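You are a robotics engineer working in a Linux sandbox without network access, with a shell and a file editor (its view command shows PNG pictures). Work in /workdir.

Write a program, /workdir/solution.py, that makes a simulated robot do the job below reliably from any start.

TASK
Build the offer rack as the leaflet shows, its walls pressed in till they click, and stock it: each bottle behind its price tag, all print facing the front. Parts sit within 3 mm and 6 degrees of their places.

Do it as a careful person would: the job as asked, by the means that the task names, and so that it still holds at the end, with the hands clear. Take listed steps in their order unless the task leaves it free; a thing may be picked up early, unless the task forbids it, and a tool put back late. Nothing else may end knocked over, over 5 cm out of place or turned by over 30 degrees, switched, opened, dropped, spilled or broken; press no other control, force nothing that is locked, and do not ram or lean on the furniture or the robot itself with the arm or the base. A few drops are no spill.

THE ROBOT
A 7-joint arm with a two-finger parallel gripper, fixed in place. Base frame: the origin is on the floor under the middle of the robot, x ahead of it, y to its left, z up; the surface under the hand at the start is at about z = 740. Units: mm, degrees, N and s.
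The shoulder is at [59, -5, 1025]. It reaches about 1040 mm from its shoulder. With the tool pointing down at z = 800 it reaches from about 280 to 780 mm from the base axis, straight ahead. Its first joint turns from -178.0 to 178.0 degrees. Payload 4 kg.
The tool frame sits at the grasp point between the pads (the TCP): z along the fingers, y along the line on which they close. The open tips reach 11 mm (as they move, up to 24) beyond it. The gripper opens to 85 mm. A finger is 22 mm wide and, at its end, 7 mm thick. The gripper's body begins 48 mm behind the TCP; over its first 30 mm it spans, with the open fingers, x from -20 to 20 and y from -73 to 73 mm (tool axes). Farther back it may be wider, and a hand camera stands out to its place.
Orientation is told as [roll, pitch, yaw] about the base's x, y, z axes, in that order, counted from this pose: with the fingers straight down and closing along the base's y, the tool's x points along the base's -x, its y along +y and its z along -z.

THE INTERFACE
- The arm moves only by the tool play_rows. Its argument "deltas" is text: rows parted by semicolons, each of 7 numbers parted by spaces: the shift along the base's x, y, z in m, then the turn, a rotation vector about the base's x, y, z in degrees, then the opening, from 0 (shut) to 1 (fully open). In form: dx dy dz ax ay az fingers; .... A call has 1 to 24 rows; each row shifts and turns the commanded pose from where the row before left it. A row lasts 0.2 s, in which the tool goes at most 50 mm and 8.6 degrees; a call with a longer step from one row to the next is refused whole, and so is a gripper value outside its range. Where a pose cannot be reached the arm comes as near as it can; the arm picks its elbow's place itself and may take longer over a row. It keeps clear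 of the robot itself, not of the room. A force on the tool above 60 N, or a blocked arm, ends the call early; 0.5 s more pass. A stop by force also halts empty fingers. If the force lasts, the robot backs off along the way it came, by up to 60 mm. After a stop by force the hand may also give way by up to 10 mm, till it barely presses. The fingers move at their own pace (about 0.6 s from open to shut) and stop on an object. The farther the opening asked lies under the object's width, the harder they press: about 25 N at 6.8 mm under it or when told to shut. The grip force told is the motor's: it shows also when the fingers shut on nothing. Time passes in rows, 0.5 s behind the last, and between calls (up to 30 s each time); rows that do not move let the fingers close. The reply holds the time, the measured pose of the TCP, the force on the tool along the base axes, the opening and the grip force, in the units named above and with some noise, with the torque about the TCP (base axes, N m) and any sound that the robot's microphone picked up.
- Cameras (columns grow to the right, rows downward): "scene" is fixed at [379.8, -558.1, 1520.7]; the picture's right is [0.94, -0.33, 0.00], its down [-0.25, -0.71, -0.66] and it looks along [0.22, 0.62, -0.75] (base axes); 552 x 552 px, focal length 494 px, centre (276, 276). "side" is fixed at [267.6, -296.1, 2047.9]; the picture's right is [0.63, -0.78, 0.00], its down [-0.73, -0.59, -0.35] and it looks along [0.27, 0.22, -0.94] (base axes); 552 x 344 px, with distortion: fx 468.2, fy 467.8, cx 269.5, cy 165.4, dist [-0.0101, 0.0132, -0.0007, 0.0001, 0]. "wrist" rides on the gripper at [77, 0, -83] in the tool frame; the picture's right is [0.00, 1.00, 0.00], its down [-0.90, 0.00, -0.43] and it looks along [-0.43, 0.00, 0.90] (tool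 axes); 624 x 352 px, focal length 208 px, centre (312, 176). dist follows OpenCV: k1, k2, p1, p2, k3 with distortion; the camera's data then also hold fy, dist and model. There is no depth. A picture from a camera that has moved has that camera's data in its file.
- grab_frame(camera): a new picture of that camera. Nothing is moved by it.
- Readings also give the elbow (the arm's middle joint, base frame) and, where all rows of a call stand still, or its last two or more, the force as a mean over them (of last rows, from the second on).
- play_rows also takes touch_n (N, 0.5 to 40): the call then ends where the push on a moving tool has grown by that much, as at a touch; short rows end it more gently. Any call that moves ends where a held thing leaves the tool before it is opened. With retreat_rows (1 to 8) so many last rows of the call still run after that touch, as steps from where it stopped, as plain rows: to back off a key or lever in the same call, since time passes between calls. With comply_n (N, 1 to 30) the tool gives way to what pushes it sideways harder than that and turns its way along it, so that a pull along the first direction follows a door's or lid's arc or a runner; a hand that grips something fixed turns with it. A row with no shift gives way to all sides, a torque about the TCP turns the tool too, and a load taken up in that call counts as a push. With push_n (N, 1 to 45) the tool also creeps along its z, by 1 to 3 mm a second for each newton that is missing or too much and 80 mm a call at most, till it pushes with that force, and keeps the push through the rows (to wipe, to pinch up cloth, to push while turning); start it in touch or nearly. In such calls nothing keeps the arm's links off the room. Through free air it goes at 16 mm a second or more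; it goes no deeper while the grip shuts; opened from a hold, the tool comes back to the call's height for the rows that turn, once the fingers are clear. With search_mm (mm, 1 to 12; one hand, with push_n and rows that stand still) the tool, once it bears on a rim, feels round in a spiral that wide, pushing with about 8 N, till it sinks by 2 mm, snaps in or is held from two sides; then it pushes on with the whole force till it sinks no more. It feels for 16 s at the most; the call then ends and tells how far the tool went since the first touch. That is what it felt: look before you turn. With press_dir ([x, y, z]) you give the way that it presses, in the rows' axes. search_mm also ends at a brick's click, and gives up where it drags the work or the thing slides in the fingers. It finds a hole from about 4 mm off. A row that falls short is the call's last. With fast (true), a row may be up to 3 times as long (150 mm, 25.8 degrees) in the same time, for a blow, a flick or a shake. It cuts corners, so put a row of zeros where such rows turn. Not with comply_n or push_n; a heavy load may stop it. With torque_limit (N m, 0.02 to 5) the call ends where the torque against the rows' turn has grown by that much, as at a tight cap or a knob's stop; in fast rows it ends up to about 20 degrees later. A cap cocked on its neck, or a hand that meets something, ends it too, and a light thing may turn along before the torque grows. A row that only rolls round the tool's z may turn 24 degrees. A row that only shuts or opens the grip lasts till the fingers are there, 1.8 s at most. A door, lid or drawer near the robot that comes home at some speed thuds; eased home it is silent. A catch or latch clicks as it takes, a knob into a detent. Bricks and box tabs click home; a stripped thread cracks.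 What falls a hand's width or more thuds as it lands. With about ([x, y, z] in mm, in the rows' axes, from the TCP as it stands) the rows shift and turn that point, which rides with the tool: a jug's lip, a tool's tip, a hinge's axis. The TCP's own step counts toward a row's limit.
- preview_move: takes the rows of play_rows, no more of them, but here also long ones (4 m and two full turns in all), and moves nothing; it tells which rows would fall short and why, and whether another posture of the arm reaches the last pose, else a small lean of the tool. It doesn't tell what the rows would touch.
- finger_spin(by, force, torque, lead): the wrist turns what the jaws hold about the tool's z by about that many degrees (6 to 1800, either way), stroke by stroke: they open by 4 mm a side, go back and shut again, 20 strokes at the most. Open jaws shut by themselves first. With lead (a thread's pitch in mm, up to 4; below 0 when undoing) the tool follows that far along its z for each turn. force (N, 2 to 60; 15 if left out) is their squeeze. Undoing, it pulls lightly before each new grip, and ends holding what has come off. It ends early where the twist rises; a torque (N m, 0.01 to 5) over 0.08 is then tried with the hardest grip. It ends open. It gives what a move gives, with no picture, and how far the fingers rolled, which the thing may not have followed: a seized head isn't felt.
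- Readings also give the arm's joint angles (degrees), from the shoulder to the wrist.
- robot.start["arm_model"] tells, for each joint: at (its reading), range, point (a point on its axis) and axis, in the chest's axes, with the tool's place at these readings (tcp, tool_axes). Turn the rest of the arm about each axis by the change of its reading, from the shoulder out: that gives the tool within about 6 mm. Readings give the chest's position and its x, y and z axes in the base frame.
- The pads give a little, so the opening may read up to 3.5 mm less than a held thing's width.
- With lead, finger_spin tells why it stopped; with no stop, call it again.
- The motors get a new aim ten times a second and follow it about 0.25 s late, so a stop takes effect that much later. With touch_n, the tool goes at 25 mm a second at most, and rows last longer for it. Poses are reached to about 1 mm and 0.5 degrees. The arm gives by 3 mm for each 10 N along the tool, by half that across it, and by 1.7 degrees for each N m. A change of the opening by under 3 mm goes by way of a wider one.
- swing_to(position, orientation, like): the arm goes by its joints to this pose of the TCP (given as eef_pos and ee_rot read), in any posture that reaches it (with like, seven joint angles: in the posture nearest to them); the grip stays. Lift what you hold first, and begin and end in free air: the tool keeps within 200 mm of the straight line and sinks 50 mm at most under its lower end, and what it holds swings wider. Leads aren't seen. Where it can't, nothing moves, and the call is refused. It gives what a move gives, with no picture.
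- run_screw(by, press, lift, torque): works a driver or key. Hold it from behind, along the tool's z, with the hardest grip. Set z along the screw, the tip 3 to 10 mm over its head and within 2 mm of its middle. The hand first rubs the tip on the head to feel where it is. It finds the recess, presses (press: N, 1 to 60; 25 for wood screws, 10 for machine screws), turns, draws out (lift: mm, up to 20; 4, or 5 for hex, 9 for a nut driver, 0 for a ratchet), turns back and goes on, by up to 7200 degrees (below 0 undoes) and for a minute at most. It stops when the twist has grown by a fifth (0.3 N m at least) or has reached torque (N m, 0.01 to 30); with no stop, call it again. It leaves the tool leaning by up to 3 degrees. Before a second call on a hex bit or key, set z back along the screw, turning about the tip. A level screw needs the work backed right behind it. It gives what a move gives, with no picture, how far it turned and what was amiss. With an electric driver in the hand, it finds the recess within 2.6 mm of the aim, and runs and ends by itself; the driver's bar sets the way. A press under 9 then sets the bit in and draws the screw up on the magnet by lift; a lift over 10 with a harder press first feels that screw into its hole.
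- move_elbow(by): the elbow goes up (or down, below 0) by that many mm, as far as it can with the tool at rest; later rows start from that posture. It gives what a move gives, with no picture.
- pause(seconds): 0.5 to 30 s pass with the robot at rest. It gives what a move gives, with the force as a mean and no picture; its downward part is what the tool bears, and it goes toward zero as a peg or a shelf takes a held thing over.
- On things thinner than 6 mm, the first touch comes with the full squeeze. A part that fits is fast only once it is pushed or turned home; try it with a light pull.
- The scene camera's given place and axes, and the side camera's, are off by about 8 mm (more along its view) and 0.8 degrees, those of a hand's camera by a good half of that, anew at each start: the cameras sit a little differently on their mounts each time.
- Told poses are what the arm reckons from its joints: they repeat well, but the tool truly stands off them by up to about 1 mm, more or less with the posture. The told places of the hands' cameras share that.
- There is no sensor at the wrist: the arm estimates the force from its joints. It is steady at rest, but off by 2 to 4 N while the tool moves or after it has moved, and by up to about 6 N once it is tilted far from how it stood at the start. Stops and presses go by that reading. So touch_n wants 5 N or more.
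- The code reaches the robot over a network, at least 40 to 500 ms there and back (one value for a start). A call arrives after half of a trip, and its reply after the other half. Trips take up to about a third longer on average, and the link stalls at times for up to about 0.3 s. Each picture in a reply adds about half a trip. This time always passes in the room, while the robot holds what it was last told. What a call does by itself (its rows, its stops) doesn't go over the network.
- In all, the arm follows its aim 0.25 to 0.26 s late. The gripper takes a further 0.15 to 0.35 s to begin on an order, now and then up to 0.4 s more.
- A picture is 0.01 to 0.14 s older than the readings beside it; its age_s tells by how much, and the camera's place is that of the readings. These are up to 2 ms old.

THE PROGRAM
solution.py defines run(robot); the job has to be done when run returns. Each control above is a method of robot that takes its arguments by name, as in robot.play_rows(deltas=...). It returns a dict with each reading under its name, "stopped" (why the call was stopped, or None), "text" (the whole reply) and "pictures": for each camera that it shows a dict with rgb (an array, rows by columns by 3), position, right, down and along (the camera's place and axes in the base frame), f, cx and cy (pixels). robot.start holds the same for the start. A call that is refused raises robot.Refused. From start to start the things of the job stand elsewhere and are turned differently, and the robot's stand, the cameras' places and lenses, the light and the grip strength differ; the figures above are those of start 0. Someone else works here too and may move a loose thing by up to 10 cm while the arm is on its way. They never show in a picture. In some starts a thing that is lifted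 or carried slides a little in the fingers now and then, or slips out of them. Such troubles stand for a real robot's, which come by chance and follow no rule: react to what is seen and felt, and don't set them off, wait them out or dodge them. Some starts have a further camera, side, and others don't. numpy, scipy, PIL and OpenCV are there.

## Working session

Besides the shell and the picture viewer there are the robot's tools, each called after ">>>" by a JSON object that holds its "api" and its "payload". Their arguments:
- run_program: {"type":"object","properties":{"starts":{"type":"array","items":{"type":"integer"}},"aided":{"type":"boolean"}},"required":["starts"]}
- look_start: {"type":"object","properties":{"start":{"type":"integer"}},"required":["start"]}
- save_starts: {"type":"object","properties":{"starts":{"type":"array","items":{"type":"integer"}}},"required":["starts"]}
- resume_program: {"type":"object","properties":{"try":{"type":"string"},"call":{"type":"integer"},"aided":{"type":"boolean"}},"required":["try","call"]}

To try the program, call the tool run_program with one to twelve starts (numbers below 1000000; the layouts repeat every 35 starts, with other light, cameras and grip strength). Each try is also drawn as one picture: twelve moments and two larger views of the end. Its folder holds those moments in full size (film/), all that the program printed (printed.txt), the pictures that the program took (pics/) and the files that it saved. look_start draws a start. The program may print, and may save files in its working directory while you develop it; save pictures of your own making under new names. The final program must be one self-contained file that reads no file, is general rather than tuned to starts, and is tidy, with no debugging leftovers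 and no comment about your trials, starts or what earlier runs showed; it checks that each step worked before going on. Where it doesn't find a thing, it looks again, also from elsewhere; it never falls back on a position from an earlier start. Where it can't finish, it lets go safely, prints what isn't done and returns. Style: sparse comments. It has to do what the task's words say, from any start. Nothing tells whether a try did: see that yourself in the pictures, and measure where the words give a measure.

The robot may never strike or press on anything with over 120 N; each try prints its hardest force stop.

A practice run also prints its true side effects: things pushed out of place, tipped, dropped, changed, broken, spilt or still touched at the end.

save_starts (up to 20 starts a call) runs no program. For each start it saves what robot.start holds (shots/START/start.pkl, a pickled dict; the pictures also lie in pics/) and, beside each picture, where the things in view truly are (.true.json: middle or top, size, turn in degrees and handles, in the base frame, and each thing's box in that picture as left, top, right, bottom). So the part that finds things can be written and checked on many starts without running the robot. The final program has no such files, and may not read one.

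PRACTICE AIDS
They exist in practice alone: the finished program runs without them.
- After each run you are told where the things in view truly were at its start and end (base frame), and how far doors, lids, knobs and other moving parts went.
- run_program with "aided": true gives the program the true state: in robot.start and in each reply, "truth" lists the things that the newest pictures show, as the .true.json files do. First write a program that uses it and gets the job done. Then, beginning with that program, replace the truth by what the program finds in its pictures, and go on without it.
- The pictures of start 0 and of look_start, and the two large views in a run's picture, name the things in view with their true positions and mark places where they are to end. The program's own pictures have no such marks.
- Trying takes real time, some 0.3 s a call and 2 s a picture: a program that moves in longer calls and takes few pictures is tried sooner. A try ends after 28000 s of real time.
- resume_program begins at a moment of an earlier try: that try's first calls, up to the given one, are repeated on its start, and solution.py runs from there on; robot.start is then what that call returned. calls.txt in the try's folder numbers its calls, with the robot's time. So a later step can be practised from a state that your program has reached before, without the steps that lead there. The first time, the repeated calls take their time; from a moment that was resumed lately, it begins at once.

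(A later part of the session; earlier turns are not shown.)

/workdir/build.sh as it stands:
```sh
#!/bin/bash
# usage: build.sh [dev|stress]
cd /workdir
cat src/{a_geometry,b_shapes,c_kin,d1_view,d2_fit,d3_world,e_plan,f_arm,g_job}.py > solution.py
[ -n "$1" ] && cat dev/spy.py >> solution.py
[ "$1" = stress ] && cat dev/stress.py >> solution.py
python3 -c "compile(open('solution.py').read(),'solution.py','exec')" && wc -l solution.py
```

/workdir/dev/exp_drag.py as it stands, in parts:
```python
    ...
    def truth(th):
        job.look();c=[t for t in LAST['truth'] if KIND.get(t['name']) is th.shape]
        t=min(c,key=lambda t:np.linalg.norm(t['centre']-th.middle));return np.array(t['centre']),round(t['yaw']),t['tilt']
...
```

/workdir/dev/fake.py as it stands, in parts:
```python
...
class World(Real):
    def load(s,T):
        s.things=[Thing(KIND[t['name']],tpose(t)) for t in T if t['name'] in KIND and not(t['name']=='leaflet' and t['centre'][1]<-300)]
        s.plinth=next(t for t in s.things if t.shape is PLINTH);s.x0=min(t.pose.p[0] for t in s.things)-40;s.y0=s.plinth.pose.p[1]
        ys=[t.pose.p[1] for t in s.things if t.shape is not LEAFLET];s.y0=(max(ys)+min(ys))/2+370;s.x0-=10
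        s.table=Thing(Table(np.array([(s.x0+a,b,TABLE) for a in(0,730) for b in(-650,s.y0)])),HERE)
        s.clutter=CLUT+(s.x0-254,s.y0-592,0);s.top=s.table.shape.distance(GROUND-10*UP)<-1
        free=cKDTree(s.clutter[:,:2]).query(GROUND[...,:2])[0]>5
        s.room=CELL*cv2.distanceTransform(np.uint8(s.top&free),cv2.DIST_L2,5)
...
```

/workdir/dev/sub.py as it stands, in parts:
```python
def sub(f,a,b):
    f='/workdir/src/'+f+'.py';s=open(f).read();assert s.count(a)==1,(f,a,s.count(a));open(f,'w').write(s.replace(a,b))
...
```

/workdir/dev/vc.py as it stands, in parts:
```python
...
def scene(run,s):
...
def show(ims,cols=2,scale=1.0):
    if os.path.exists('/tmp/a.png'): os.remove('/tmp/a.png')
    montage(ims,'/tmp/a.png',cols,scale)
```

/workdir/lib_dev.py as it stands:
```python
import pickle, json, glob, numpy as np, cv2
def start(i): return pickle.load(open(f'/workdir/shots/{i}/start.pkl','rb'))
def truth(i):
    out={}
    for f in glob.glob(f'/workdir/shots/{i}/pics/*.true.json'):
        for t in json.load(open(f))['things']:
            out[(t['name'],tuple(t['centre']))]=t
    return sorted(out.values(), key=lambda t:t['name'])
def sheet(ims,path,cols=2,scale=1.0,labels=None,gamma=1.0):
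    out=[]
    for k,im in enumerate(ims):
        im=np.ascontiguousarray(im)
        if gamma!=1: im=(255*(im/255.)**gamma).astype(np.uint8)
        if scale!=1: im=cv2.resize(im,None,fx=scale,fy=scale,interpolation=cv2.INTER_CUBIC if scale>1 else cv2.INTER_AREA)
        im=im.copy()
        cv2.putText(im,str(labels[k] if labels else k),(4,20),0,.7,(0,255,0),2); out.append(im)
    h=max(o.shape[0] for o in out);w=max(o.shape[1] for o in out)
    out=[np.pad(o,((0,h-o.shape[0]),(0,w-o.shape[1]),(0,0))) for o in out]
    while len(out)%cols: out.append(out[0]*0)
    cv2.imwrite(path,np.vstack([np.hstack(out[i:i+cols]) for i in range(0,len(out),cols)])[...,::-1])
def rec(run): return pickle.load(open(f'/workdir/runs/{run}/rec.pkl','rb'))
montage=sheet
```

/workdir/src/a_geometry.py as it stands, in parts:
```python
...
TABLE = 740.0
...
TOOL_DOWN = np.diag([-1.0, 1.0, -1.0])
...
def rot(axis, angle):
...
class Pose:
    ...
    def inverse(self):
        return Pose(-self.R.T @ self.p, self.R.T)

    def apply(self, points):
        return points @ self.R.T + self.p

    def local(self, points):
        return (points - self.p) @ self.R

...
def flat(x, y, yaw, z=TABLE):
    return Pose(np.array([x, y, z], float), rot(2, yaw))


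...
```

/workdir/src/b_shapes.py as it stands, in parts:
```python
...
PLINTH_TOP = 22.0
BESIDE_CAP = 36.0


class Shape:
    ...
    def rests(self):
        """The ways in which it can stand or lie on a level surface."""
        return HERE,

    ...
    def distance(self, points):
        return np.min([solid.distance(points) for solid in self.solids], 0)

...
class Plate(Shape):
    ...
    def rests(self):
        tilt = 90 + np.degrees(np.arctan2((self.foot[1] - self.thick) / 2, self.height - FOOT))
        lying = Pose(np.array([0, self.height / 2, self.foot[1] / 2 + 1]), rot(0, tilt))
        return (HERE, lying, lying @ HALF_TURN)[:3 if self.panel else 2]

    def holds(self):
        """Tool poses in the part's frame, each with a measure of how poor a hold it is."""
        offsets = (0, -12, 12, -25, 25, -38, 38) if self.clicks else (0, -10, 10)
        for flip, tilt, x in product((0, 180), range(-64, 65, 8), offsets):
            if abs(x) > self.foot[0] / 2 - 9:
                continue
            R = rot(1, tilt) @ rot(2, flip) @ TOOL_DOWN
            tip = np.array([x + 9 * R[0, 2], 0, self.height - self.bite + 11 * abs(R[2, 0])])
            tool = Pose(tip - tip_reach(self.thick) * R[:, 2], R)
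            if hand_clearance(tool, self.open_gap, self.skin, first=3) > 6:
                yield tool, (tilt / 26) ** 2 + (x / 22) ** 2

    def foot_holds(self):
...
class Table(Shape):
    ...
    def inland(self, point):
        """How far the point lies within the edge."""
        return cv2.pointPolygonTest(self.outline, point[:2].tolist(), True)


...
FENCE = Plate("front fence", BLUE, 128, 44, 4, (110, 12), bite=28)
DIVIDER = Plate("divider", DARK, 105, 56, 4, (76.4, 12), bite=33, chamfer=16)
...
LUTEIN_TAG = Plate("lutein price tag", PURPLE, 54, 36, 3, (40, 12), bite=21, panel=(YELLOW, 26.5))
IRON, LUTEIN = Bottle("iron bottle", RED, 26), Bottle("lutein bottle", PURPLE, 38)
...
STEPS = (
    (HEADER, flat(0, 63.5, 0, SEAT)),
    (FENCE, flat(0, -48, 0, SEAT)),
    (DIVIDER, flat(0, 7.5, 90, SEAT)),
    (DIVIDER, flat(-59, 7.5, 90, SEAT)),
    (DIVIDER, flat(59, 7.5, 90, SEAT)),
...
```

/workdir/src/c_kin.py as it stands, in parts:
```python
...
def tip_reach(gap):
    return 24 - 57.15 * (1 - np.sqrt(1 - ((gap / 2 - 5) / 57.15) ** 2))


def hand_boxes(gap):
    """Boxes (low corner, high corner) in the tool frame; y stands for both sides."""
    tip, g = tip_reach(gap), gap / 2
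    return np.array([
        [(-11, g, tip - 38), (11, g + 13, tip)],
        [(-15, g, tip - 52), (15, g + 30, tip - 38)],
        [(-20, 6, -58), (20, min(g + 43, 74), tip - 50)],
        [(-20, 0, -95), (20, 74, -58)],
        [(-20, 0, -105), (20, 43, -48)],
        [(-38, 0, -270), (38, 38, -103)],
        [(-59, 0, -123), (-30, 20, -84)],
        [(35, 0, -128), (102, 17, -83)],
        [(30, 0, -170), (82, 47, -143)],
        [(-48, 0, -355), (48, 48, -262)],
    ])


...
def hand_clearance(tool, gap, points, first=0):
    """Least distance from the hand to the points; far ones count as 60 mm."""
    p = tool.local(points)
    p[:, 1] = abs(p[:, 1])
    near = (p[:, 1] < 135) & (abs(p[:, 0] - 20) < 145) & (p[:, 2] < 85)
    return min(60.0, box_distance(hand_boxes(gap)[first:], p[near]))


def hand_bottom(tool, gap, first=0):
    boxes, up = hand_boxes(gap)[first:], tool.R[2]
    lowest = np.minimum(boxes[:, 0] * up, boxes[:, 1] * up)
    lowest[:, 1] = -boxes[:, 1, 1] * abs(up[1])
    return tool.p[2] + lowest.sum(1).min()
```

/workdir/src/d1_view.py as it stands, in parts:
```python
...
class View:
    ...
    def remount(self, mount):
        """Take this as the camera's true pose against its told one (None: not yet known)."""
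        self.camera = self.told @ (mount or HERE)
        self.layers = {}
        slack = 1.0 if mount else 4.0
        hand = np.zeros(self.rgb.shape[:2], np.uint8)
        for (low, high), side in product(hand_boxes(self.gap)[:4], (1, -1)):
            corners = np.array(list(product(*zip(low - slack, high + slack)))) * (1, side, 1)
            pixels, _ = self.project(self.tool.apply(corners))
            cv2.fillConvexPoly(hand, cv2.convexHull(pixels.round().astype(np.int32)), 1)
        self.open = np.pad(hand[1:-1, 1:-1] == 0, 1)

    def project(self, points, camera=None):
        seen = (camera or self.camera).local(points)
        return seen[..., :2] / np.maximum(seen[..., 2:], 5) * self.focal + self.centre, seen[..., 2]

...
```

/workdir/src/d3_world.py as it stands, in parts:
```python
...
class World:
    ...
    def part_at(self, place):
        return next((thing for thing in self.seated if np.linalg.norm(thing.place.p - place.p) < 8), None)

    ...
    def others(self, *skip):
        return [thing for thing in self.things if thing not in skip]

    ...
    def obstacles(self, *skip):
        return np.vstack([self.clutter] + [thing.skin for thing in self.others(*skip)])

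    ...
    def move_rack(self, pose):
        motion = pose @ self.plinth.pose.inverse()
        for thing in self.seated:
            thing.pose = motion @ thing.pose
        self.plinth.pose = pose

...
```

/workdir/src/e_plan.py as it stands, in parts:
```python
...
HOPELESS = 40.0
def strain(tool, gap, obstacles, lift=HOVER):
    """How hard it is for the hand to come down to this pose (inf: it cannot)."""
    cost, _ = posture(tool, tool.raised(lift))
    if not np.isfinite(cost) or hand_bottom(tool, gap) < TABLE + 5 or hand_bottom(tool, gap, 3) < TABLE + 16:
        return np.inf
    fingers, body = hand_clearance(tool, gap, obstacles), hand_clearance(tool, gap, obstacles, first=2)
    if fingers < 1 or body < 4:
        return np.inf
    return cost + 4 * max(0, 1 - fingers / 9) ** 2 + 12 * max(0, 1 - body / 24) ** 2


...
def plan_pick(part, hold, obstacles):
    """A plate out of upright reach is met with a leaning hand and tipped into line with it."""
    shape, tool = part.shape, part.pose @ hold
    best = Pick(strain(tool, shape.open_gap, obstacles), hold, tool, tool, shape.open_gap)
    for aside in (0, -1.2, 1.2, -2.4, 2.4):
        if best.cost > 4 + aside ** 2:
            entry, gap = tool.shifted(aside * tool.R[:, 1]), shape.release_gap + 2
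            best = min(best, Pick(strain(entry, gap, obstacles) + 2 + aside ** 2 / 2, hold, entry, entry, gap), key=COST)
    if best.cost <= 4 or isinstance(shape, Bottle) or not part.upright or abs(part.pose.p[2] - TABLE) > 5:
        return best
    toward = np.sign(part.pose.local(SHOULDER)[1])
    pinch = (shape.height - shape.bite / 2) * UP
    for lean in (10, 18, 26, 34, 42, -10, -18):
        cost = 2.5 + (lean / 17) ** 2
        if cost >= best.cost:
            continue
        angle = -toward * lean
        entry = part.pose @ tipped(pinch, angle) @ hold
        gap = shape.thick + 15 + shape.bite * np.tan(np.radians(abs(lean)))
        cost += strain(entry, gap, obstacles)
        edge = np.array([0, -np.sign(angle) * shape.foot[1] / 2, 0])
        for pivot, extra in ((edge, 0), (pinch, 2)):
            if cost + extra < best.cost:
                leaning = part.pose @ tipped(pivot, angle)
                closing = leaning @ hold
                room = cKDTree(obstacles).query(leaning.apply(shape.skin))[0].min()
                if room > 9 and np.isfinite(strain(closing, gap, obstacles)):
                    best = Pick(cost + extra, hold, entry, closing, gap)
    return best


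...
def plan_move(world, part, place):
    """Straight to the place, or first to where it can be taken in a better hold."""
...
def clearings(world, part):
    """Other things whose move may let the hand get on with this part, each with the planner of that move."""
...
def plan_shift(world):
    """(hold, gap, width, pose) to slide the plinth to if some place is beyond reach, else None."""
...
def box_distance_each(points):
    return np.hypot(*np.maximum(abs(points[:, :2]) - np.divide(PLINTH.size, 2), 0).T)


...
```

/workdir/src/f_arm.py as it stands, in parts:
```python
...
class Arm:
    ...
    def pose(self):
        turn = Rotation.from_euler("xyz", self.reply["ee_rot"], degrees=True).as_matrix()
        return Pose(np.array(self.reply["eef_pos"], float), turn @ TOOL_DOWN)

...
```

```bash
cd /workdir && ./build.sh && cp -r src src_old10 && cat dev/fake.py | head -120; cat dev/stress.py; ls dev; ls runs | tail -50
```

```text
2415 solution.py
"""Kinematic stand-in: runs Job over the saved layouts without the simulator."""
import sys,time,pickle,traceback; sys.path.insert(0,'/workdir')
import lib_dev
for n in('a_geometry','b_shapes','c_kin','d1_view','d2_fit','d3_world','e_plan','f_arm','g_job'):
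    f=f'/workdir/src/{n}.py';exec(compile(open(f).read(),f,'exec'))
KIND={'rack plinth':PLINTH,'red header board':HEADER,'blue front fence':FENCE,'grey divider':DIVIDER,'brown price tag':IRON_TAG,'purple price tag':LUTEIN_TAG,'small iron bottle':IRON,'small lutein bottle':LUTEIN,'leaflet':LEAFLET}
def tpose(t):
    p=flat(*t['centre'][:2],t['yaw']+(90 if 'div' in t['name'] else 0),TABLE)
    return p@flat(0,-96.5,0,0) if t['name']=='leaflet' else p
Real=World
CLUT=next(s for s in pickle.load(open('/workdir/runs/013_start101/snap.pkl','rb')) if s['kind']=='confirm')['clutter'].astype(float);CLUT=CLUT[(CLUT[:,1]<-100)&(CLUT[:,0]>300)]
class World(Real):
    def load(s,T):
        s.things=[Thing(KIND[t['name']],tpose(t)) for t in T if t['name'] in KIND and not(t['name']=='leaflet' and t['centre'][1]<-300)]
        s.plinth=next(t for t in s.things if t.shape is PLINTH);s.x0=min(t.pose.p[0] for t in s.things)-40;s.y0=s.plinth.pose.p[1]
        ys=[t.pose.p[1] for t in s.things if t.shape is not LEAFLET];s.y0=(max(ys)+min(ys))/2+370;s.x0-=10
        s.table=Thing(Table(np.array([(s.x0+a,b,TABLE) for a in(0,730) for b in(-650,s.y0)])),HERE)
        s.clutter=CLUT+(s.x0-254,s.y0-592,0);s.top=s.table.shape.distance(GROUND-10*UP)<-1
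        free=cKDTree(s.clutter[:,:2]).query(GROUND[...,:2])[0]>5
        s.room=CELL*cv2.distanceTransform(np.uint8(s.top&free),cv2.DIST_L2,5)
    def view(s,*a): return None
    def find_all(s,views):
        if not s.things: s.load(s.T)
        return []
    def calibrate(s,views): pass
    def vanished(s,*a): return []
    def track(s,*a): return True
    track_rack=turn_by_label=track
class Robot:
    class Refused(Exception): pass
    def __init__(s,st):
        s.start=st;s.q=np.array(st['joint angles'],float);s.pose=Arm(s).pose;s.gap=85;s.t=0;s.pics=0;s.bad=0
    def rep(s):
        return {'eef_pos':s.pose.p,'ee_rot':Rotation.from_matrix(s.pose.R@TOOL_DOWN).as_euler('xyz',degrees=True),'joint angles':s.q,'finger_gap':max(s.gap,s.job.arm.width or 0),'stopped':None,'force':[0,0,0],'heard':'snap'}
    risk=0;high=0
    def expose(s,pose,dt):
        a=s.job.arm
        if a.part:
            skin=(pose@a.hold.inverse()).apply(a.part.shape.skin);h=max(0,skin[:,2].min()-TABLE);s.risk+=dt*5*(h/42+25*np.exp(min(-s.job.world.table.shape.inland(skin.mean(0))/(55+.1*h if isinstance(a.part.shape,Bottle) else 18+.2*h),.7)))
    def play_rows(s,deltas,**k):
        for r in deltas.split(';'):
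            v=np.array(r.split(),float);s.pose=s.pose.stepped(np.r_[v[:3]*1000,v[3:6]]);s.gap=v[6]*85;s.t+=.2
            if not k: s.expose(s.pose,.2)
            if not np.isfinite(postures(s.pose)[1].min()): s.bad+=1
            else: s.q=nearest_posture(s.pose,s.q)
        s.t+=.8
        return s.rep()
    def swing_to(s,position,orientation,like):
        if s.job.arm.part: s.job.notes.append(f'SWING {s.job.arm.part.shape.name[:6]} {position[2]:.0f}')
        for q in np.linspace(s.q,like,10): s.expose(forward(q)[0],(1+abs(np.array(like)-s.q).max()/20)/10)
        s.pose=Pose(np.array(position),Rotation.from_euler('xyz',orientation,degrees=True).as_matrix()@TOOL_DOWN);s.t+=1+abs(np.array(like)-s.q).max()/20;s.q=np.array(like)
        return s.rep()
    def grab_frame(s,camera): s.pics+=1;return {'pictures':{'wrist':None}}
def make(i):
    r=Robot(lib_dev.start(i));job=r.job=Job(r);job.world.T=lib_dev.truth(i);arm=job.arm;job.notes=[]
    oa=arm.approach
    arm.approach=lambda goal,stages,force,away=UP: oa(goal,[max(d,0) for d in stages],force,away)
    arm.holding=lambda w: True
    ot,os_,ov=job.take,job.stand,job.views_from
    def take(part,pick,views):
        if pick.cost>4: job.notes.append(f'{part.shape.name[:6]} pick {pick.cost:.0f}')
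        if len(views)<2: job.notes.append(f'{part.shape.name[:6]} views {len(views)}')
        ot(part,pick,views)
    def stand(*a): job.notes.append('stand '+arm.part.shape.name[:6]);os_(*a)
    otr=job.travel
    def travel(*a):
        try: otr(*a)
        except Mishap as e: job.notes.append(f'[{e} {traceback.extract_stack()[-2].name}]');raise
    job.take,job.stand,job.travel=take,stand,travel
    return job,r
if __name__=='__main__':
    for i in map(int,sys.argv[1:]) if sys.argv[1:] else range(35):
        job,r=make(i);t0=time.time()
        try: job.run()
        except Exception as e: traceback.print_exc()
        print(i,'seated',len(job.world.seated),'t',round(r.t),'pics',r.pics,'bad',r.bad,'risk',round(r.risk),'cpu',round(time.time()-t0),job.notes,flush=True)


# Practice only: lets held parts fall on purpose over the rack, to exercise the recovery.
DROP={'left':4,'on':False,'done':set()};RNG=np.random.default_rng()
TRIES=26
def arm_drop(s,place):
    sh=s.arm.part.shape;k=len(s.world.seated)
    p=0.3 if isinstance(sh,Bottle) else 0.1 if sh is HEADER else 0.25 if sh is FENCE else (0.3,0.7,0.6)[min(max(k-2,0),2)] if sh is DIVIDER else 0.4
    DROP['on']=bool(DROP['left'] and k not in DROP['done'] and RNG.random()<p)
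before(Job,'carry_to',arm_drop)
before(Job,'put',lambda s,p:DROP.update(on=False))
before(Job,'stand',lambda s,*p:DROP.update(on=False))
plain=Spy.__getattr__
def dropping(s,n):
    f=plain(s,n)
    def g(**k):
        arm=JOB[0].arm if JOB else None
        if n=='play_rows' and arm and arm.part and DROP['on'] and 'touch_n' not in k and 'push_n' not in k:
            w=JOB[0].world;rows=[[float(v) for v in r.split()] for r in k['deltas'].split(';')]
            pose,over=arm.pose,[]
            for i,r in enumerate(rows):
                pose=pose.stepped(np.r_[np.array(r[:3])*1000,r[3:6]])
                if w.over_rack((pose@arm.hold.inverse()).apply(arm.part.shape.height/2*UP),4): over.append(i)
            if over:
                j=max(0,int(RNG.choice(over))-1)
                DROP['on']=False;DROP['left']-=1;DROP['done'].add(len(w.seated))
                rows+=[[0]*7 for _ in range(max(0,j+6-len(rows)))]
                for r in rows[j:j+3]: r[6]=(arm.width+4)/85
                say('# DROP',arm.part.shape.name,'row',j,'of',len(rows),'over',over,'seated',len(w.seated))
                reply=plain(s,'play_rows')(deltas=';'.join(' '.join(f'{v:.6f}' for v in r) for r in rows[:24]))
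                reply['stopped']=reply['stopped'] or 'dropped'
                return reply
        return f(**k)
    return g
Spy.__getattr__=dropping
b1.py
b2.py
b3.py
b4.py
b5.py
b6.py
b7.py
c1.py
c2.py
cal.pkl
clean_023.py
exp_base.py
exp_drag.py
exp_rake.py
exp_right.py
f1.py
f1.sh
fake.py
fk.sh
grip.py
i1.py
i2.py
labels.pkl
leaf.py
lg.sh
measure.py
measure2.py
p1.py
p2.py
pix.npz
r1.py
replay.py
resume.py
s1.py
s2.py
slips.py
spy.py
stress.py
stress_old.py
study.py
sub.py
t2.py
true_world.py
v0.py
v1.py
v10.py
v11.py
v12.py
v12s.py
v13.py
v2.py
v3.py
v4.py
v5.py
v6.py
v7.py
v8.py
v9.py
vb.py
vc.py
w1.py
w2.py
w3.py
w4.py
w5.py
w6.py
x1.py
x2.py
x3.py
y1.py
y2.py
y3.py
z1.py
020_start188
020_start194
020_start196
020_start199
020_start204
021_start176
021_start177
021_start179
021_start183
021_start185
021_start186
021_start187
021_start189
021_start190
021_start196
021_start197
021_start204
022_start215
022_start218
022_start222
022_start226
022_start230
022_start233
022_start236
022_start239
023_start300
023_start301
023_start302
023_start303
023_start304
023_start305
023_start306
023_start307
023_start308
023_start309
023_start310
023_start311
024_start301
024_start307
025_start301
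026_start246
026_start249
026_start251
026_start254
026_start256
026_start259
026_start262
026_start266
026_start270
026_start277
```

```bash
cd /workdir && cat > dev/m1.py <<'EOF'
"""Monte-Carlo of parts that have landed by the rack: m1.py MODE N SEED"""
import sys; sys.argv,args=sys.argv[:1],sys.argv[1:]
__name__='x'
exec(open('/workdir/dev/fake.py').read())
def case(mode,seed):
    rng=np.random.default_rng(seed)
    i=int(rng.integers(35));k=int(rng.integers(1,7)) if mode!='bottle' else int(rng.integers(7,11))
    w=World();w.load(lib_dev.truth(i))
    if (sh:=plan_shift(w)): w.move_rack(sh[3])
    for shape,place in STEPS[:k]:
        t=next(t for t in w.loose if t.shape is shape);t.pose,t.place=w.plinth.pose@place,place
    shape,place=STEPS[k];part=next(t for t in w.loose if t.shape is shape)
    for _ in range(5000):
        xy=rng.uniform(-1,1,2)*(150,160);top=box_distance_each(xy[None])[0]==0
        rest=shape.rests()[0 if mode=='up' else rng.integers(1,len(shape.rests()))]
        if top and mode!='up': continue
        part.pose=w.plinth.pose@flat(*xy,rng.uniform(0,360),PLINTH_TOP*top)@rest
        if min(o.shape.distance(o.pose.local(part.skin)).min() for o in w.others(part))>-0.1 and w.table.shape.inland(part.middle)>30: break
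    return i,k,w,part,place,xy,top
def play(w,part,place):
    log=[]
    for _ in range(6):
        thing,move=part,plan_move(w,part,place)
        if move.cost>=HOPELESS:
            for t,plan in clearings(w,part):
                if (c:=plan()).cost<HOPELESS: thing,move=t,c;break
        if not move.pick: return False,log
        log.append(('' if thing is part else 'other ')+('drag' if move.stroke is not None else 'put' if move.place else 'stand')+f'{move.cost:.0f}')
        if move.place: return True,log
        thing.pose=move.goal
    return False,log
if args:
    bad=0
    for seed in (range(int(args[2]),int(args[2])+int(args[1])) if args[1].isdigit() else map(int,args[1].split(',')[:-1])):
        i,k,w,part,place,xy,top=case(args[0],seed);t0=time.time();yaw=(w.plinth.pose.inverse()@part.pose).yaw
        ok,log=play(w,part,place);bad+=not ok
        print('OK ' if ok else 'BAD',seed,'lay',i,'step',k,part.shape.name[:6],xy.round().tolist(),round(yaw),'top' if top else '',log,f'{time.time()-t0:.1f}s',flush=True)
    print('bad',bad)
EOF
export OMP_NUM_THREADS=1
(timeout 500 python3 dev/m1.py up 100 0 > /tmp/up0.txt 2>&1 &) ; timeout 500 python3 dev/m1.py lie 60 0 > /tmp/lie0.txt 2>&1; grep -c OK /tmp/up0.txt /tmp/lie0.txt; grep -v '^OK' /tmp/up0.txt /tmp/lie0.txt
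```

```text
/tmp/up0.txt:51
/tmp/lie0.txt:60
/tmp/up0.txt:BAD 5 lay 23 step 5 iron p [92.0, 5.0] 103  [] 6.3s
/tmp/up0.txt:BAD 11 lay 4 step 1 front  [-0.0, 32.0] 10 top ['other stand0'] 20.9s
/tmp/up0.txt:BAD 14 lay 5 step 5 iron p [42.0, 15.0] -86 top [] 3.6s
/tmp/up0.txt:BAD 23 lay 1 step 5 iron p [46.0, 113.0] 73  [] 3.0s
/tmp/up0.txt:BAD 24 lay 13 step 2 divide [-28.0, 24.0] -178 top ['other stand0'] 11.1s
/tmp/lie0.txt:bad 0
```

```bash
cd /workdir && sleep 120; cat /tmp/up0.txt | awk '{print}' | cut -c1-110; cut -c1-110 /tmp/lie0.txt | head -30
```

```text
OK  0 lay 29 step 4 divide [-69.0, -147.0] 6  ['put1'] 1.0s
OK  1 lay 16 step 4 divide [135.0, -114.0] -18  ['put1'] 0.8s
OK  2 lay 29 step 2 divide [-60.0, 101.0] 33  ['stand19', 'put0'] 8.0s
OK  3 lay 28 step 1 front  [-33.0, 5.0] 155 top ['put7'] 4.5s
OK  4 lay 25 step 6 lutein [3.0, 152.0] 29  ['put7'] 4.6s
BAD 5 lay 23 step 5 iron p [92.0, 5.0] 103  [] 6.3s
OK  6 lay 15 step 4 divide [146.0, 42.0] -117  ['put3'] 1.1s
OK  7 lay 33 step 4 divide [119.0, 88.0] 81  ['put3'] 3.8s
OK  8 lay 25 step 2 divide [-38.0, -126.0] 172  ['put0'] 1.3s
OK  9 lay 14 step 6 lutein [65.0, 133.0] -50  ['put8'] 3.6s
OK  10 lay 27 step 6 lutein [-88.0, 105.0] 54  ['stand13', 'put5'] 5.8s
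BAD 11 lay 4 step 1 front  [-0.0, 32.0] 10 top ['other stand0'] 20.9s
OK  12 lay 21 step 2 divide [-115.0, 127.0] -51  ['put2'] 4.9s
OK  13 lay 31 step 6 lutein [107.0, 100.0] 94  ['put9'] 3.5s
BAD 14 lay 5 step 5 iron p [42.0, 15.0] -86 top [] 3.6s
OK  15 lay 32 step 5 iron p [21.0, -113.0] -101  ['put5'] 1.1s
OK  16 lay 18 step 4 divide [36.0, -153.0] -45  ['put1'] 1.2s
OK  17 lay 25 step 6 lutein [-102.0, 18.0] 133  ['put13'] 4.4s
OK  18 lay 31 step 3 divide [65.0, -70.0] 30 top ['put2'] 1.5s
OK  19 lay 20 step 3 divide [128.0, -72.0] 22  ['put3'] 1.7s
OK  20 lay 31 step 2 divide [-12.0, -121.0] -172  ['put0'] 0.9s
OK  21 lay 10 step 5 iron p [-83.0, -101.0] -17  ['put14'] 2.8s
OK  22 lay 26 step 3 divide [-90.0, -132.0] -125  ['put2'] 1.3s
BAD 23 lay 1 step 5 iron p [46.0, 113.0] 73  [] 3.0s
BAD 24 lay 13 step 2 divide [-28.0, 24.0] -178 top ['other stand0'] 11.1s
OK  25 lay 17 step 1 front  [-149.0, -98.0] -3  ['put1'] 0.9s
OK  26 lay 30 step 3 divide [-80.0, -138.0] -103  ['put11'] 5.1s
OK  27 lay 0 step 5 iron p [129.0, 93.0] 4  ['put12'] 7.3s
OK  28 lay 23 step 6 lutein [115.0, 85.0] 12  ['put8'] 3.2s
OK  29 lay 32 step 1 front  [-111.0, -153.0] 142  ['put3'] 2.8s
OK  30 lay 3 step 2 divide [85.0, 118.0] 118  ['put1'] 2.0s
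OK  31 lay 19 step 6 lutein [-130.0, 55.0] 170  ['put14'] 2.5s
OK  32 lay 30 step 1 front  [22.0, -39.0] 116 top ['put0'] 0.6s
OK  33 lay 30 step 3 divide [-77.0, -144.0] 41  ['put2'] 1.2s
OK  34 lay 2 step 1 front  [112.0, -82.0] -126  ['put1'] 1.1s
OK  35 lay 3 step 3 divide [-12.0, 139.0] -19  ['put3'] 3.6s
OK  36 lay 13 step 2 divide [-31.0, 126.0] 145  ['put4'] 3.7s
OK  37 lay 5 step 5 iron p [49.0, -138.0] -107  ['put5'] 1.2s
OK  38 lay 8 step 3 divide [-75.0, 71.0] -132 top ['put9'] 5.1s
OK  39 lay 34 step 4 divide [-81.0, 141.0] -120  ['put2'] 2.5s
OK  40 lay 19 step 5 iron p [-116.0, -125.0] -131  ['put10'] 2.3s
OK  41 lay 23 step 6 lutein [80.0, -120.0] -62  ['put5'] 1.0s
OK  42 lay 3 step 5 iron p [-18.0, 115.0] -109  ['stand11', 'put5'] 6.4s
OK  43 lay 17 step 4 divide [-137.0, -154.0] -58  ['put5'] 3.1s
OK  44 lay 23 step 1 front  [-73.0, -30.0] -11 top ['put1'] 0.7s
OK  45 lay 32 step 4 divide [-136.0, -142.0] 43  ['put2'] 1.9s
OK  46 lay 17 step 6 lutein [-127.0, -73.0] -136  ['put13'] 5.6s
OK  47 lay 3 step 5 iron p [140.0, -57.0] 72  ['put5'] 1.6s
OK  48 lay 4 step 3 divide [29.0, 4.0] -110 top ['put6'] 3.6s
OK  49 lay 1 step 3 divide [47.0, -156.0] -81  ['put2'] 1.6s
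OK  50 lay 27 step 5 iron p [146.0, -33.0] 118  ['put8'] 5.1s
OK  51 lay 13 step 6 lutein [123.0, 93.0] 55  ['put9'] 5.5s
OK  52 lay 33 step 4 divide [15.0, 150.0] 143  ['put2'] 1.8s
OK  53 lay 26 step 1 front  [66.0, -54.0] -24 top ['put0'] 0.3s
OK  54 lay 10 step 2 divide [6.0, -135.0] -152  ['put0'] 0.9s
OK  55 lay 33 step 5 iron p [26.0, 26.0] 64 top ['stand20', 'put5'] 3.1s
OK  56 lay 12 step 5 iron p [-145.0, 154.0] -99  ['put5'] 1.1s
OK  57 lay 2 step 5 iron p [-32.0, -110.0] 155  ['put10'] 2.7s
OK  58 lay 17 step 2 divide [114.0, -82.0] 75  ['put1'] 1.0s
OK  59 lay 27 step 4 divide [118.0, 91.0] -124  ['put2'] 1.7s
OK  60 lay 6 step 2 divide [-142.0, -142.0] -3  ['put1'] 1.2s
OK  61 lay 14 step 3 divide [-20.0, 159.0] -1  ['put2'] 1.2s
OK  62 lay 15 step 4 divide [58.0, 136.0] -175  ['put9'] 4.7s
OK  63 lay 15 step 4 divide [148.0, -97.0] -178  ['put4'] 1.3s
OK  64 lay 17 step 6 lutein [7.0, -139.0] 115  ['put5'] 0.9s
OK  65 lay 6 step 1 front  [5.0, -40.0] 82 top ['put0'] 0.3s
OK  66 lay 32 step 6 lutein [58.0, -137.0] -135  ['put5'] 0.8s
OK  67 lay 27 step 3 divide [-112.0, 4.0] 107  ['put2'] 0.7s
OK  68 lay 17 step 3 divide [143.0, 62.0] 47  ['put1'] 1.0s
OK  69 lay 1 step 4 divide [97.0, 58.0] -96  ['put6'] 0.9s
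OK  70 lay 22 step 3 divide [-149.0, 91.0] 84  ['put1'] 0.8s
OK  71 lay 33 step 2 divide [-102.0, -50.0] 73  ['put1'] 1.1s
BAD 72 lay 33 step 6 lutein [65.0, -61.0] -154 top ['other stand0'] 7.0s
OK  73 lay 28 step 3 divide [-59.0, -74.0] -5 top ['put5'] 0.7s
OK  74 lay 6 step 6 lutein [75.0, 150.0] -80  ['put12'] 2.7s
OK  75 lay 23 step 2 divide [-104.0, 53.0] -114  ['put2'] 1.3s
OK  76 lay 19 step 5 iron p [146.0, 58.0] -100  ['put14'] 3.5s
OK  77 lay 2 step 5 iron p [15.0, -82.0] 120 top ['put5'] 0.6s
OK  0 lay 29 step 4 divide [-69.0, -147.0] 6  ['stand0', 'put4'] 3.6s
OK  1 lay 16 step 4 divide [135.0, -114.0] -18  ['stand0', 'put1'] 1.8s
OK  2 lay 29 step 2 divide [-94.0, -142.0] 99  ['stand1', 'put0'] 3.5s
OK  3 lay 28 step 1 front  [-62.0, -160.0] -10  ['stand3', 'put0'] 2.2s
OK  4 lay 25 step 6 lutein [3.0, 152.0] 39  ['stand0', 'put5'] 1.9s
OK  5 lay 23 step 5 iron p [119.0, 110.0] 177  ['stand0', 'put5'] 2.4s
OK  6 lay 15 step 4 divide [-38.0, 156.0] -132  ['stand2', 'put1'] 2.7s
OK  7 lay 33 step 4 divide [-60.0, 120.0] 2  ['stand8', 'put2'] 3.0s
OK  8 lay 25 step 2 divide [-38.0, -126.0] 172  ['stand0', 'put0'] 2.6s
OK  9 lay 14 step 6 lutein [65.0, 133.0] 130  ['stand1', 'put5'] 1.8s
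OK  10 lay 27 step 6 lutein [-88.0, 105.0] 5  ['stand2', 'put5'] 1.4s
OK  11 lay 4 step 1 front  [-129.0, -118.0] -19  ['stand4', 'put0'] 1.9s
OK  12 lay 21 step 2 divide [51.0, 143.0] -28  ['drag0', 'stand3', 'put0'] 3.6s
OK  13 lay 31 step 6 lutein [107.0, 100.0] -152  ['stand1', 'put5'] 2.4s
OK  14 lay 5 step 5 iron p [74.0, -140.0] -127  ['stand0', 'put5'] 2.9s
OK  15 lay 32 step 5 iron p [-106.0, 70.0] 124  ['drag14', 'stand5', 'put9'] 5.3s
OK  16 lay 18 step 4 divide [36.0, -153.0] -45  ['stand1', 'put1'] 2.1s
OK  17 lay 25 step 6 lutein [-102.0, 18.0] -103  ['drag1', 'stand0', 'put5'] 2.8s
OK  18 lay 31 step 3 divide [-125.0, 150.0] -157  ['stand3', 'put1'] 2.8s
OK  19 lay 20 step 3 divide [125.0, 137.0] 157  ['other stand0', 'drag5', 'stand0', 'put1'] 5.5s
OK  20 lay 31 step 2 divide [-12.0, -121.0] -172  ['stand0', 'put0'] 2.7s
OK  21 lay 10 step 5 iron p [52.0, 158.0] -105  ['drag3', 'stand1', 'put5'] 3.5s
OK  22 lay 26 step 3 divide [-12.0, 156.0] -53  ['drag57', 'drag6', 'stand0', 'put2'] 4.0s
OK  23 lay 1 step 5 iron p [106.0, -95.0] 78  ['drag1', 'stand0', 'put6'] 3.3s
OK  24 lay 13 step 2 divide [-27.0, 142.0] 11  ['stand3', 'put0'] 2.0s
OK  25 lay 17 step 1 front  [86.0, -113.0] -165  ['stand1', 'put0'] 2.2s
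OK  26 lay 30 step 3 divide [-80.0, -138.0] -103  ['drag4', 'stand1', 'put1'] 4.8s
OK  27 lay 0 step 5 iron p [-62.0, 142.0] 65  ['stand0', 'put5'] 1.9s
OK  28 lay 23 step 6 lutein [115.0, 85.0] -162  ['stand1', 'put5'] 2.1s
OK  29 lay 32 step 1 front  [-70.0, -119.0] 7  ['stand5', 'put0'] 2.1s
```

```bash
cd /workdir && pkill -f m1.py; cat > /tmp/e1.py <<'EOF'
exec(open('/workdir/dev/sub.py').read())
sub('b_shapes','''        offsets = (0, -12, 12, -25, 25, -38, 38) if self.clicks else (0, -10, 10)
        for flip, tilt, x in product((0, 180), range(-64, 65, 8), offsets):
            if abs(x) > self.foot[0] / 2 - 9:
                continue
            R = rot(1, tilt) @ rot(2, flip) @ TOOL_DOWN
            tip = np.array([x + 9 * R[0, 2], 0, self.height - self.bite + 11 * abs(R[2, 0])])
            tool = Pose(tip - tip_reach(self.thick) * R[:, 2], R)
            if hand_clearance(tool, self.open_gap, self.skin, first=3) > 6:
                yield tool, (tilt / 26) ** 2 + (x / 22) ** 2
''','''        offsets = (0, -12, 12, -25, 25, -38, 38) if self.clicks else (0, -10, 10)
        for flip, tilt, x, shallow in product((0, 180), range(-64, 65, 8), offsets, (False, True)):
            if abs(x) > self.foot[0] / 2 - 9 or shallow and tilt not in (0, -16, 16, -32, 32):
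                continue
            R = rot(1, tilt) @ rot(2, flip) @ TOOL_DOWN
            tip = np.array([x + 9 * R[0, 2], 0, self.height - (LEAST_BITE if shallow else self.bite) + 11 * abs(R[2, 0])])
            tool = Pose(tip - tip_reach(self.thick) * R[:, 2], R)
            if hand_clearance(tool, self.open_gap, self.skin, first=3) > 6:
                yield tool, (tilt / 26) ** 2 + (x / 22) ** 2 + 25 * shallow
''')
sub('b_shapes','BESIDE_CAP = 36.0\n','BESIDE_CAP = 36.0\nLEAST_BITE = 12.0\n')
sub('e_plan','''    if best.cost <= 4 or isinstance(shape, Bottle) or not part.upright or abs(part.pose.p[2] - TABLE) > 5:
        return best
''','''    can_tip = part.upright and min(abs(part.pose.p[2] - TABLE - level) for level in (0, PLINTH_TOP)) < 5
    if best.cost <= 4 or isinstance(shape, Bottle) or not can_tip:
        return best
''')
sub('e_plan','(10, 18, 26, 34, 42, -10, -18):','(10, 18, 26, 34, 42, -10, -18, -26, -34):')
sub('e_plan','''                room = cKDTree(obstacles).query(leaning.apply(shape.skin))[0].min()
''','''                room = cKDTree(obstacles[obstacles[:, 2] > part.pose.p[2] + 1]).query(leaning.apply(shape.skin))[0].min()
''')
EOF
cat dev/sub.py; python3 /tmp/e1.py; export OMP_NUM_THREADS=1; python3 dev/m1.py up 5,11,14,23,24,72,2,10,55, 
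```

```text
def sub(f,a,b):
    f='/workdir/src/'+f+'.py';s=open(f).read();assert s.count(a)==1,(f,a,s.count(a));open(f,'w').write(s.replace(a,b))
def between(f,a,z,b):
    """Replace from the start of a up to the start of z."""
    f='/workdir/src/'+f+'.py';s=open(f).read();assert s.count(a)==1,(f,a,s.count(a));i=s.index(a);j=s.index(z,i+1) if z else len(s);open(f,'w').write(s[:i]+b+s[j:])
OK  5 lay 23 step 5 iron p [92.0, 5.0] 103  ['put33'] 5.0s
BAD 11 lay 4 step 1 front  [-0.0, 32.0] 10 top ['other stand0'] 45.3s
BAD 14 lay 5 step 5 iron p [42.0, 15.0] -86 top [] 9.3s
BAD 23 lay 1 step 5 iron p [46.0, 113.0] 73  [] 3.8s
OK  24 lay 13 step 2 divide [-28.0, 24.0] -178 top ['put23'] 9.7s
BAD 72 lay 33 step 6 lutein [65.0, -61.0] -154 top ['other stand0'] 18.2s
OK  2 lay 29 step 2 divide [-60.0, 101.0] 33  ['stand19', 'put0'] 8.8s
OK  10 lay 27 step 6 lutein [-88.0, 105.0] 54  ['stand13', 'put5'] 5.4s
OK  55 lay 33 step 5 iron p [26.0, 26.0] 64 top ['stand20', 'put5'] 8.4s
bad 4
```

```bash
cd /workdir && cat > dev/m2.py <<'EOF'
exec(open('/workdir/dev/vc.py').read())
for run,shape,k in (('026_start249',LUTEIN_TAG,6),('026_start251',DIVIDER,4),('026_start254',FENCE,1),('026_start256',IRON,7)):
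    snaps=load(run)[1]
    s=[s for s in snaps if s['kind']=='confirm'][len([s for s in snaps if s['kind']=='confirm'])*3//4]
    w,views,th,held=scene(run,s)
    k=len(w.seated);shape,place=[(a,b) for a,b in STEPS if not w.part_at(b)][0]
    for part in w.loose:
        if part.shape is shape:
            loc=w.plinth.pose.inverse()@part.pose;t0=time.time()
            m=plan_move(w,part,place)
            print(run,s['call'],shape.name,loc.p.round(1),round(loc.yaw),part.upright,part.askew,'cost',round(m.cost,1),m.pick and (m.pick.cost,m.pick.closing is m.pick.entry,m.pick.gap,m.pick.hold and m.pick.hold.p.round()),bool(m.place),round(time.time()-t0,1))
EOF
OMP_NUM_THREADS=1 python3 dev/m2.py
```

```text
026_start249 362 lutein price tag [ 48.9 -64.8  22. ] 1 True False cost inf None False 5.4
026_start251 411 divider [-85.6 -15.6   0. ] 96 True False cost 29.7 (np.float64(4.324048304027698), True, 16, array([-4.,  0., 70.])) True 6.8
026_start254 244 front fence [  3.6 114.8   0. ] 9 True False cost 9.7 (np.float64(8.974486555987978), False, np.float64(32.656512479844125), array([10.,  0., 41.])) True 9.2
026_start256 371 iron bottle [207.4 214.   -0. ] 38 True False cost 3.0 (np.float64(0.8441631569666148), True, 60, array([-0., -6., 89.])) True 2.4
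026_start256 371 iron bottle [ 12.7 -33.4  46.5] -179 False False cost 40.4 (0, False, 0.0, None) False 3.2
```

```bash
cd /workdir && grep -n "hand_boxes\|first=\|hand_bottom(.*, [0-9])" src/*.py && cat > /tmp/e2.py <<'EOF'
exec(open('/workdir/dev/sub.py').read())
sub('c_kin','''        [(-11, g, tip - 38), (11, g + 13, tip)],
''','''        [(-11, g, tip - 10), (11, g + 7.5, tip)],
        [(-11, g, tip - 38), (11, g + 13, tip - 10)],
''')
sub('b_shapes','self.skin, first=3)','self.skin, first=4)')
sub('d1_view','hand_boxes(self.gap)[:4]','hand_boxes(self.gap)[:5]')
sub('e_plan','hand_bottom(tool, gap, 3)','hand_bottom(tool, gap, first=4)')
sub('e_plan','obstacles, first=2)','obstacles, first=3)')
EOF
python3 /tmp/e2.py; cat > dev/m3.py <<'EOF'
exec(open('/workdir/dev/vc.py').read())
ims=[];got={}
for run in ('026_start249','026_start251','026_start254'):
    for s in load(run)[1][::3]:
        for k,tool,gap in s['views']:
            key=(run,round(gap/8))
            if key not in got and s['mount'] is not None:
                got[key]=1
                w,views,_,_=scene(run,dict(s,views=[(k,tool,gap)]));v=views[0]
                im=(255*(v.rgb/255)**.6).astype('u1')
                u,_=v.project(v.tool.apply(np.array([0,gap/2+6,tip_reach(gap)-10.])));c,r=u.round().astype(int)
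                sl=slice(max(r-30,0),r+30),slice(c-40,c+40)
                big=cv2.resize(im[sl],None,fx=4,fy=4,interpolation=cv2.INTER_CUBIC);m=np.kron(v.open[sl].astype('u1'),np.ones((4,4),'u1'))
                big[cv2.morphologyEx(m,cv2.MORPH_GRADIENT,np.ones((2,2)))>0]=(0,255,0)
                cv2.putText(big,f'{gap:.0f}',(5,20),0,0.6,(255,0,0),2);ims.append(big)
show(ims[:16],4)
EOF
OMP_NUM_THREADS=1 python3 dev/m3.py; OMP_NUM_THREADS=1 python3 dev/m2.py
```

```text
src/b_shapes.py:104:            if hand_clearance(tool, self.open_gap, self.skin, first=3) > 6:
src/c_kin.py:66:def hand_boxes(gap):
src/c_kin.py:85:                      for corners in hand_boxes(gap)])
src/c_kin.py:94:def hand_clearance(tool, gap, points, first=0):
src/c_kin.py:99:    return min(60.0, box_distance(hand_boxes(gap)[first:], p[near]))
src/c_kin.py:102:def hand_bottom(tool, gap, first=0):
src/c_kin.py:103:    boxes, up = hand_boxes(gap)[first:], tool.R[2]
src/d1_view.py:93:        for (low, high), side in product(hand_boxes(self.gap)[:4], (1, -1)):
src/e_plan.py:17:    if not np.isfinite(cost) or hand_bottom(tool, gap) < TABLE + 5 or hand_bottom(tool, gap, 3) < TABLE + 16:
src/e_plan.py:19:    fingers, body = hand_clearance(tool, gap, obstacles), hand_clearance(tool, gap, obstacles, first=2)
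src/e_plan.py:239:            yield tool.raised(top[2] - hand_bottom(tool, 0)), (lean / 25) ** 2 + abs(x) + 3 * abs(z - 0.5)
026_start249 362 lutein price tag [ 48.9 -64.8  22. ] 1 True False cost 35.1 (np.float64(5.483098032758672), True, 10, array([14.,  0., 50.])) True 5.3
026_start251 411 divider [-85.6 -15.6   0. ] 96 True False cost 29.7 (np.float64(4.324048304027698), True, 16, array([-4.,  0., 70.])) True 6.3
026_start254 244 front fence [  3.6 114.8   0. ] 9 True False cost 9.7 (np.float64(8.974486555987978), False, np.float64(32.656512479844125), array([10.,  0., 41.])) True 9.9
026_start256 371 iron bottle [207.4 214.   -0. ] 38 True False cost 3.0 (np.float64(0.8441631569666148), True, 60, array([-0., -6., 89.])) True 2.5
026_start256 371 iron bottle [ 12.7 -33.4  46.5] -179 False False cost 40.4 (0, False, 0.0, None) False 3.5
```

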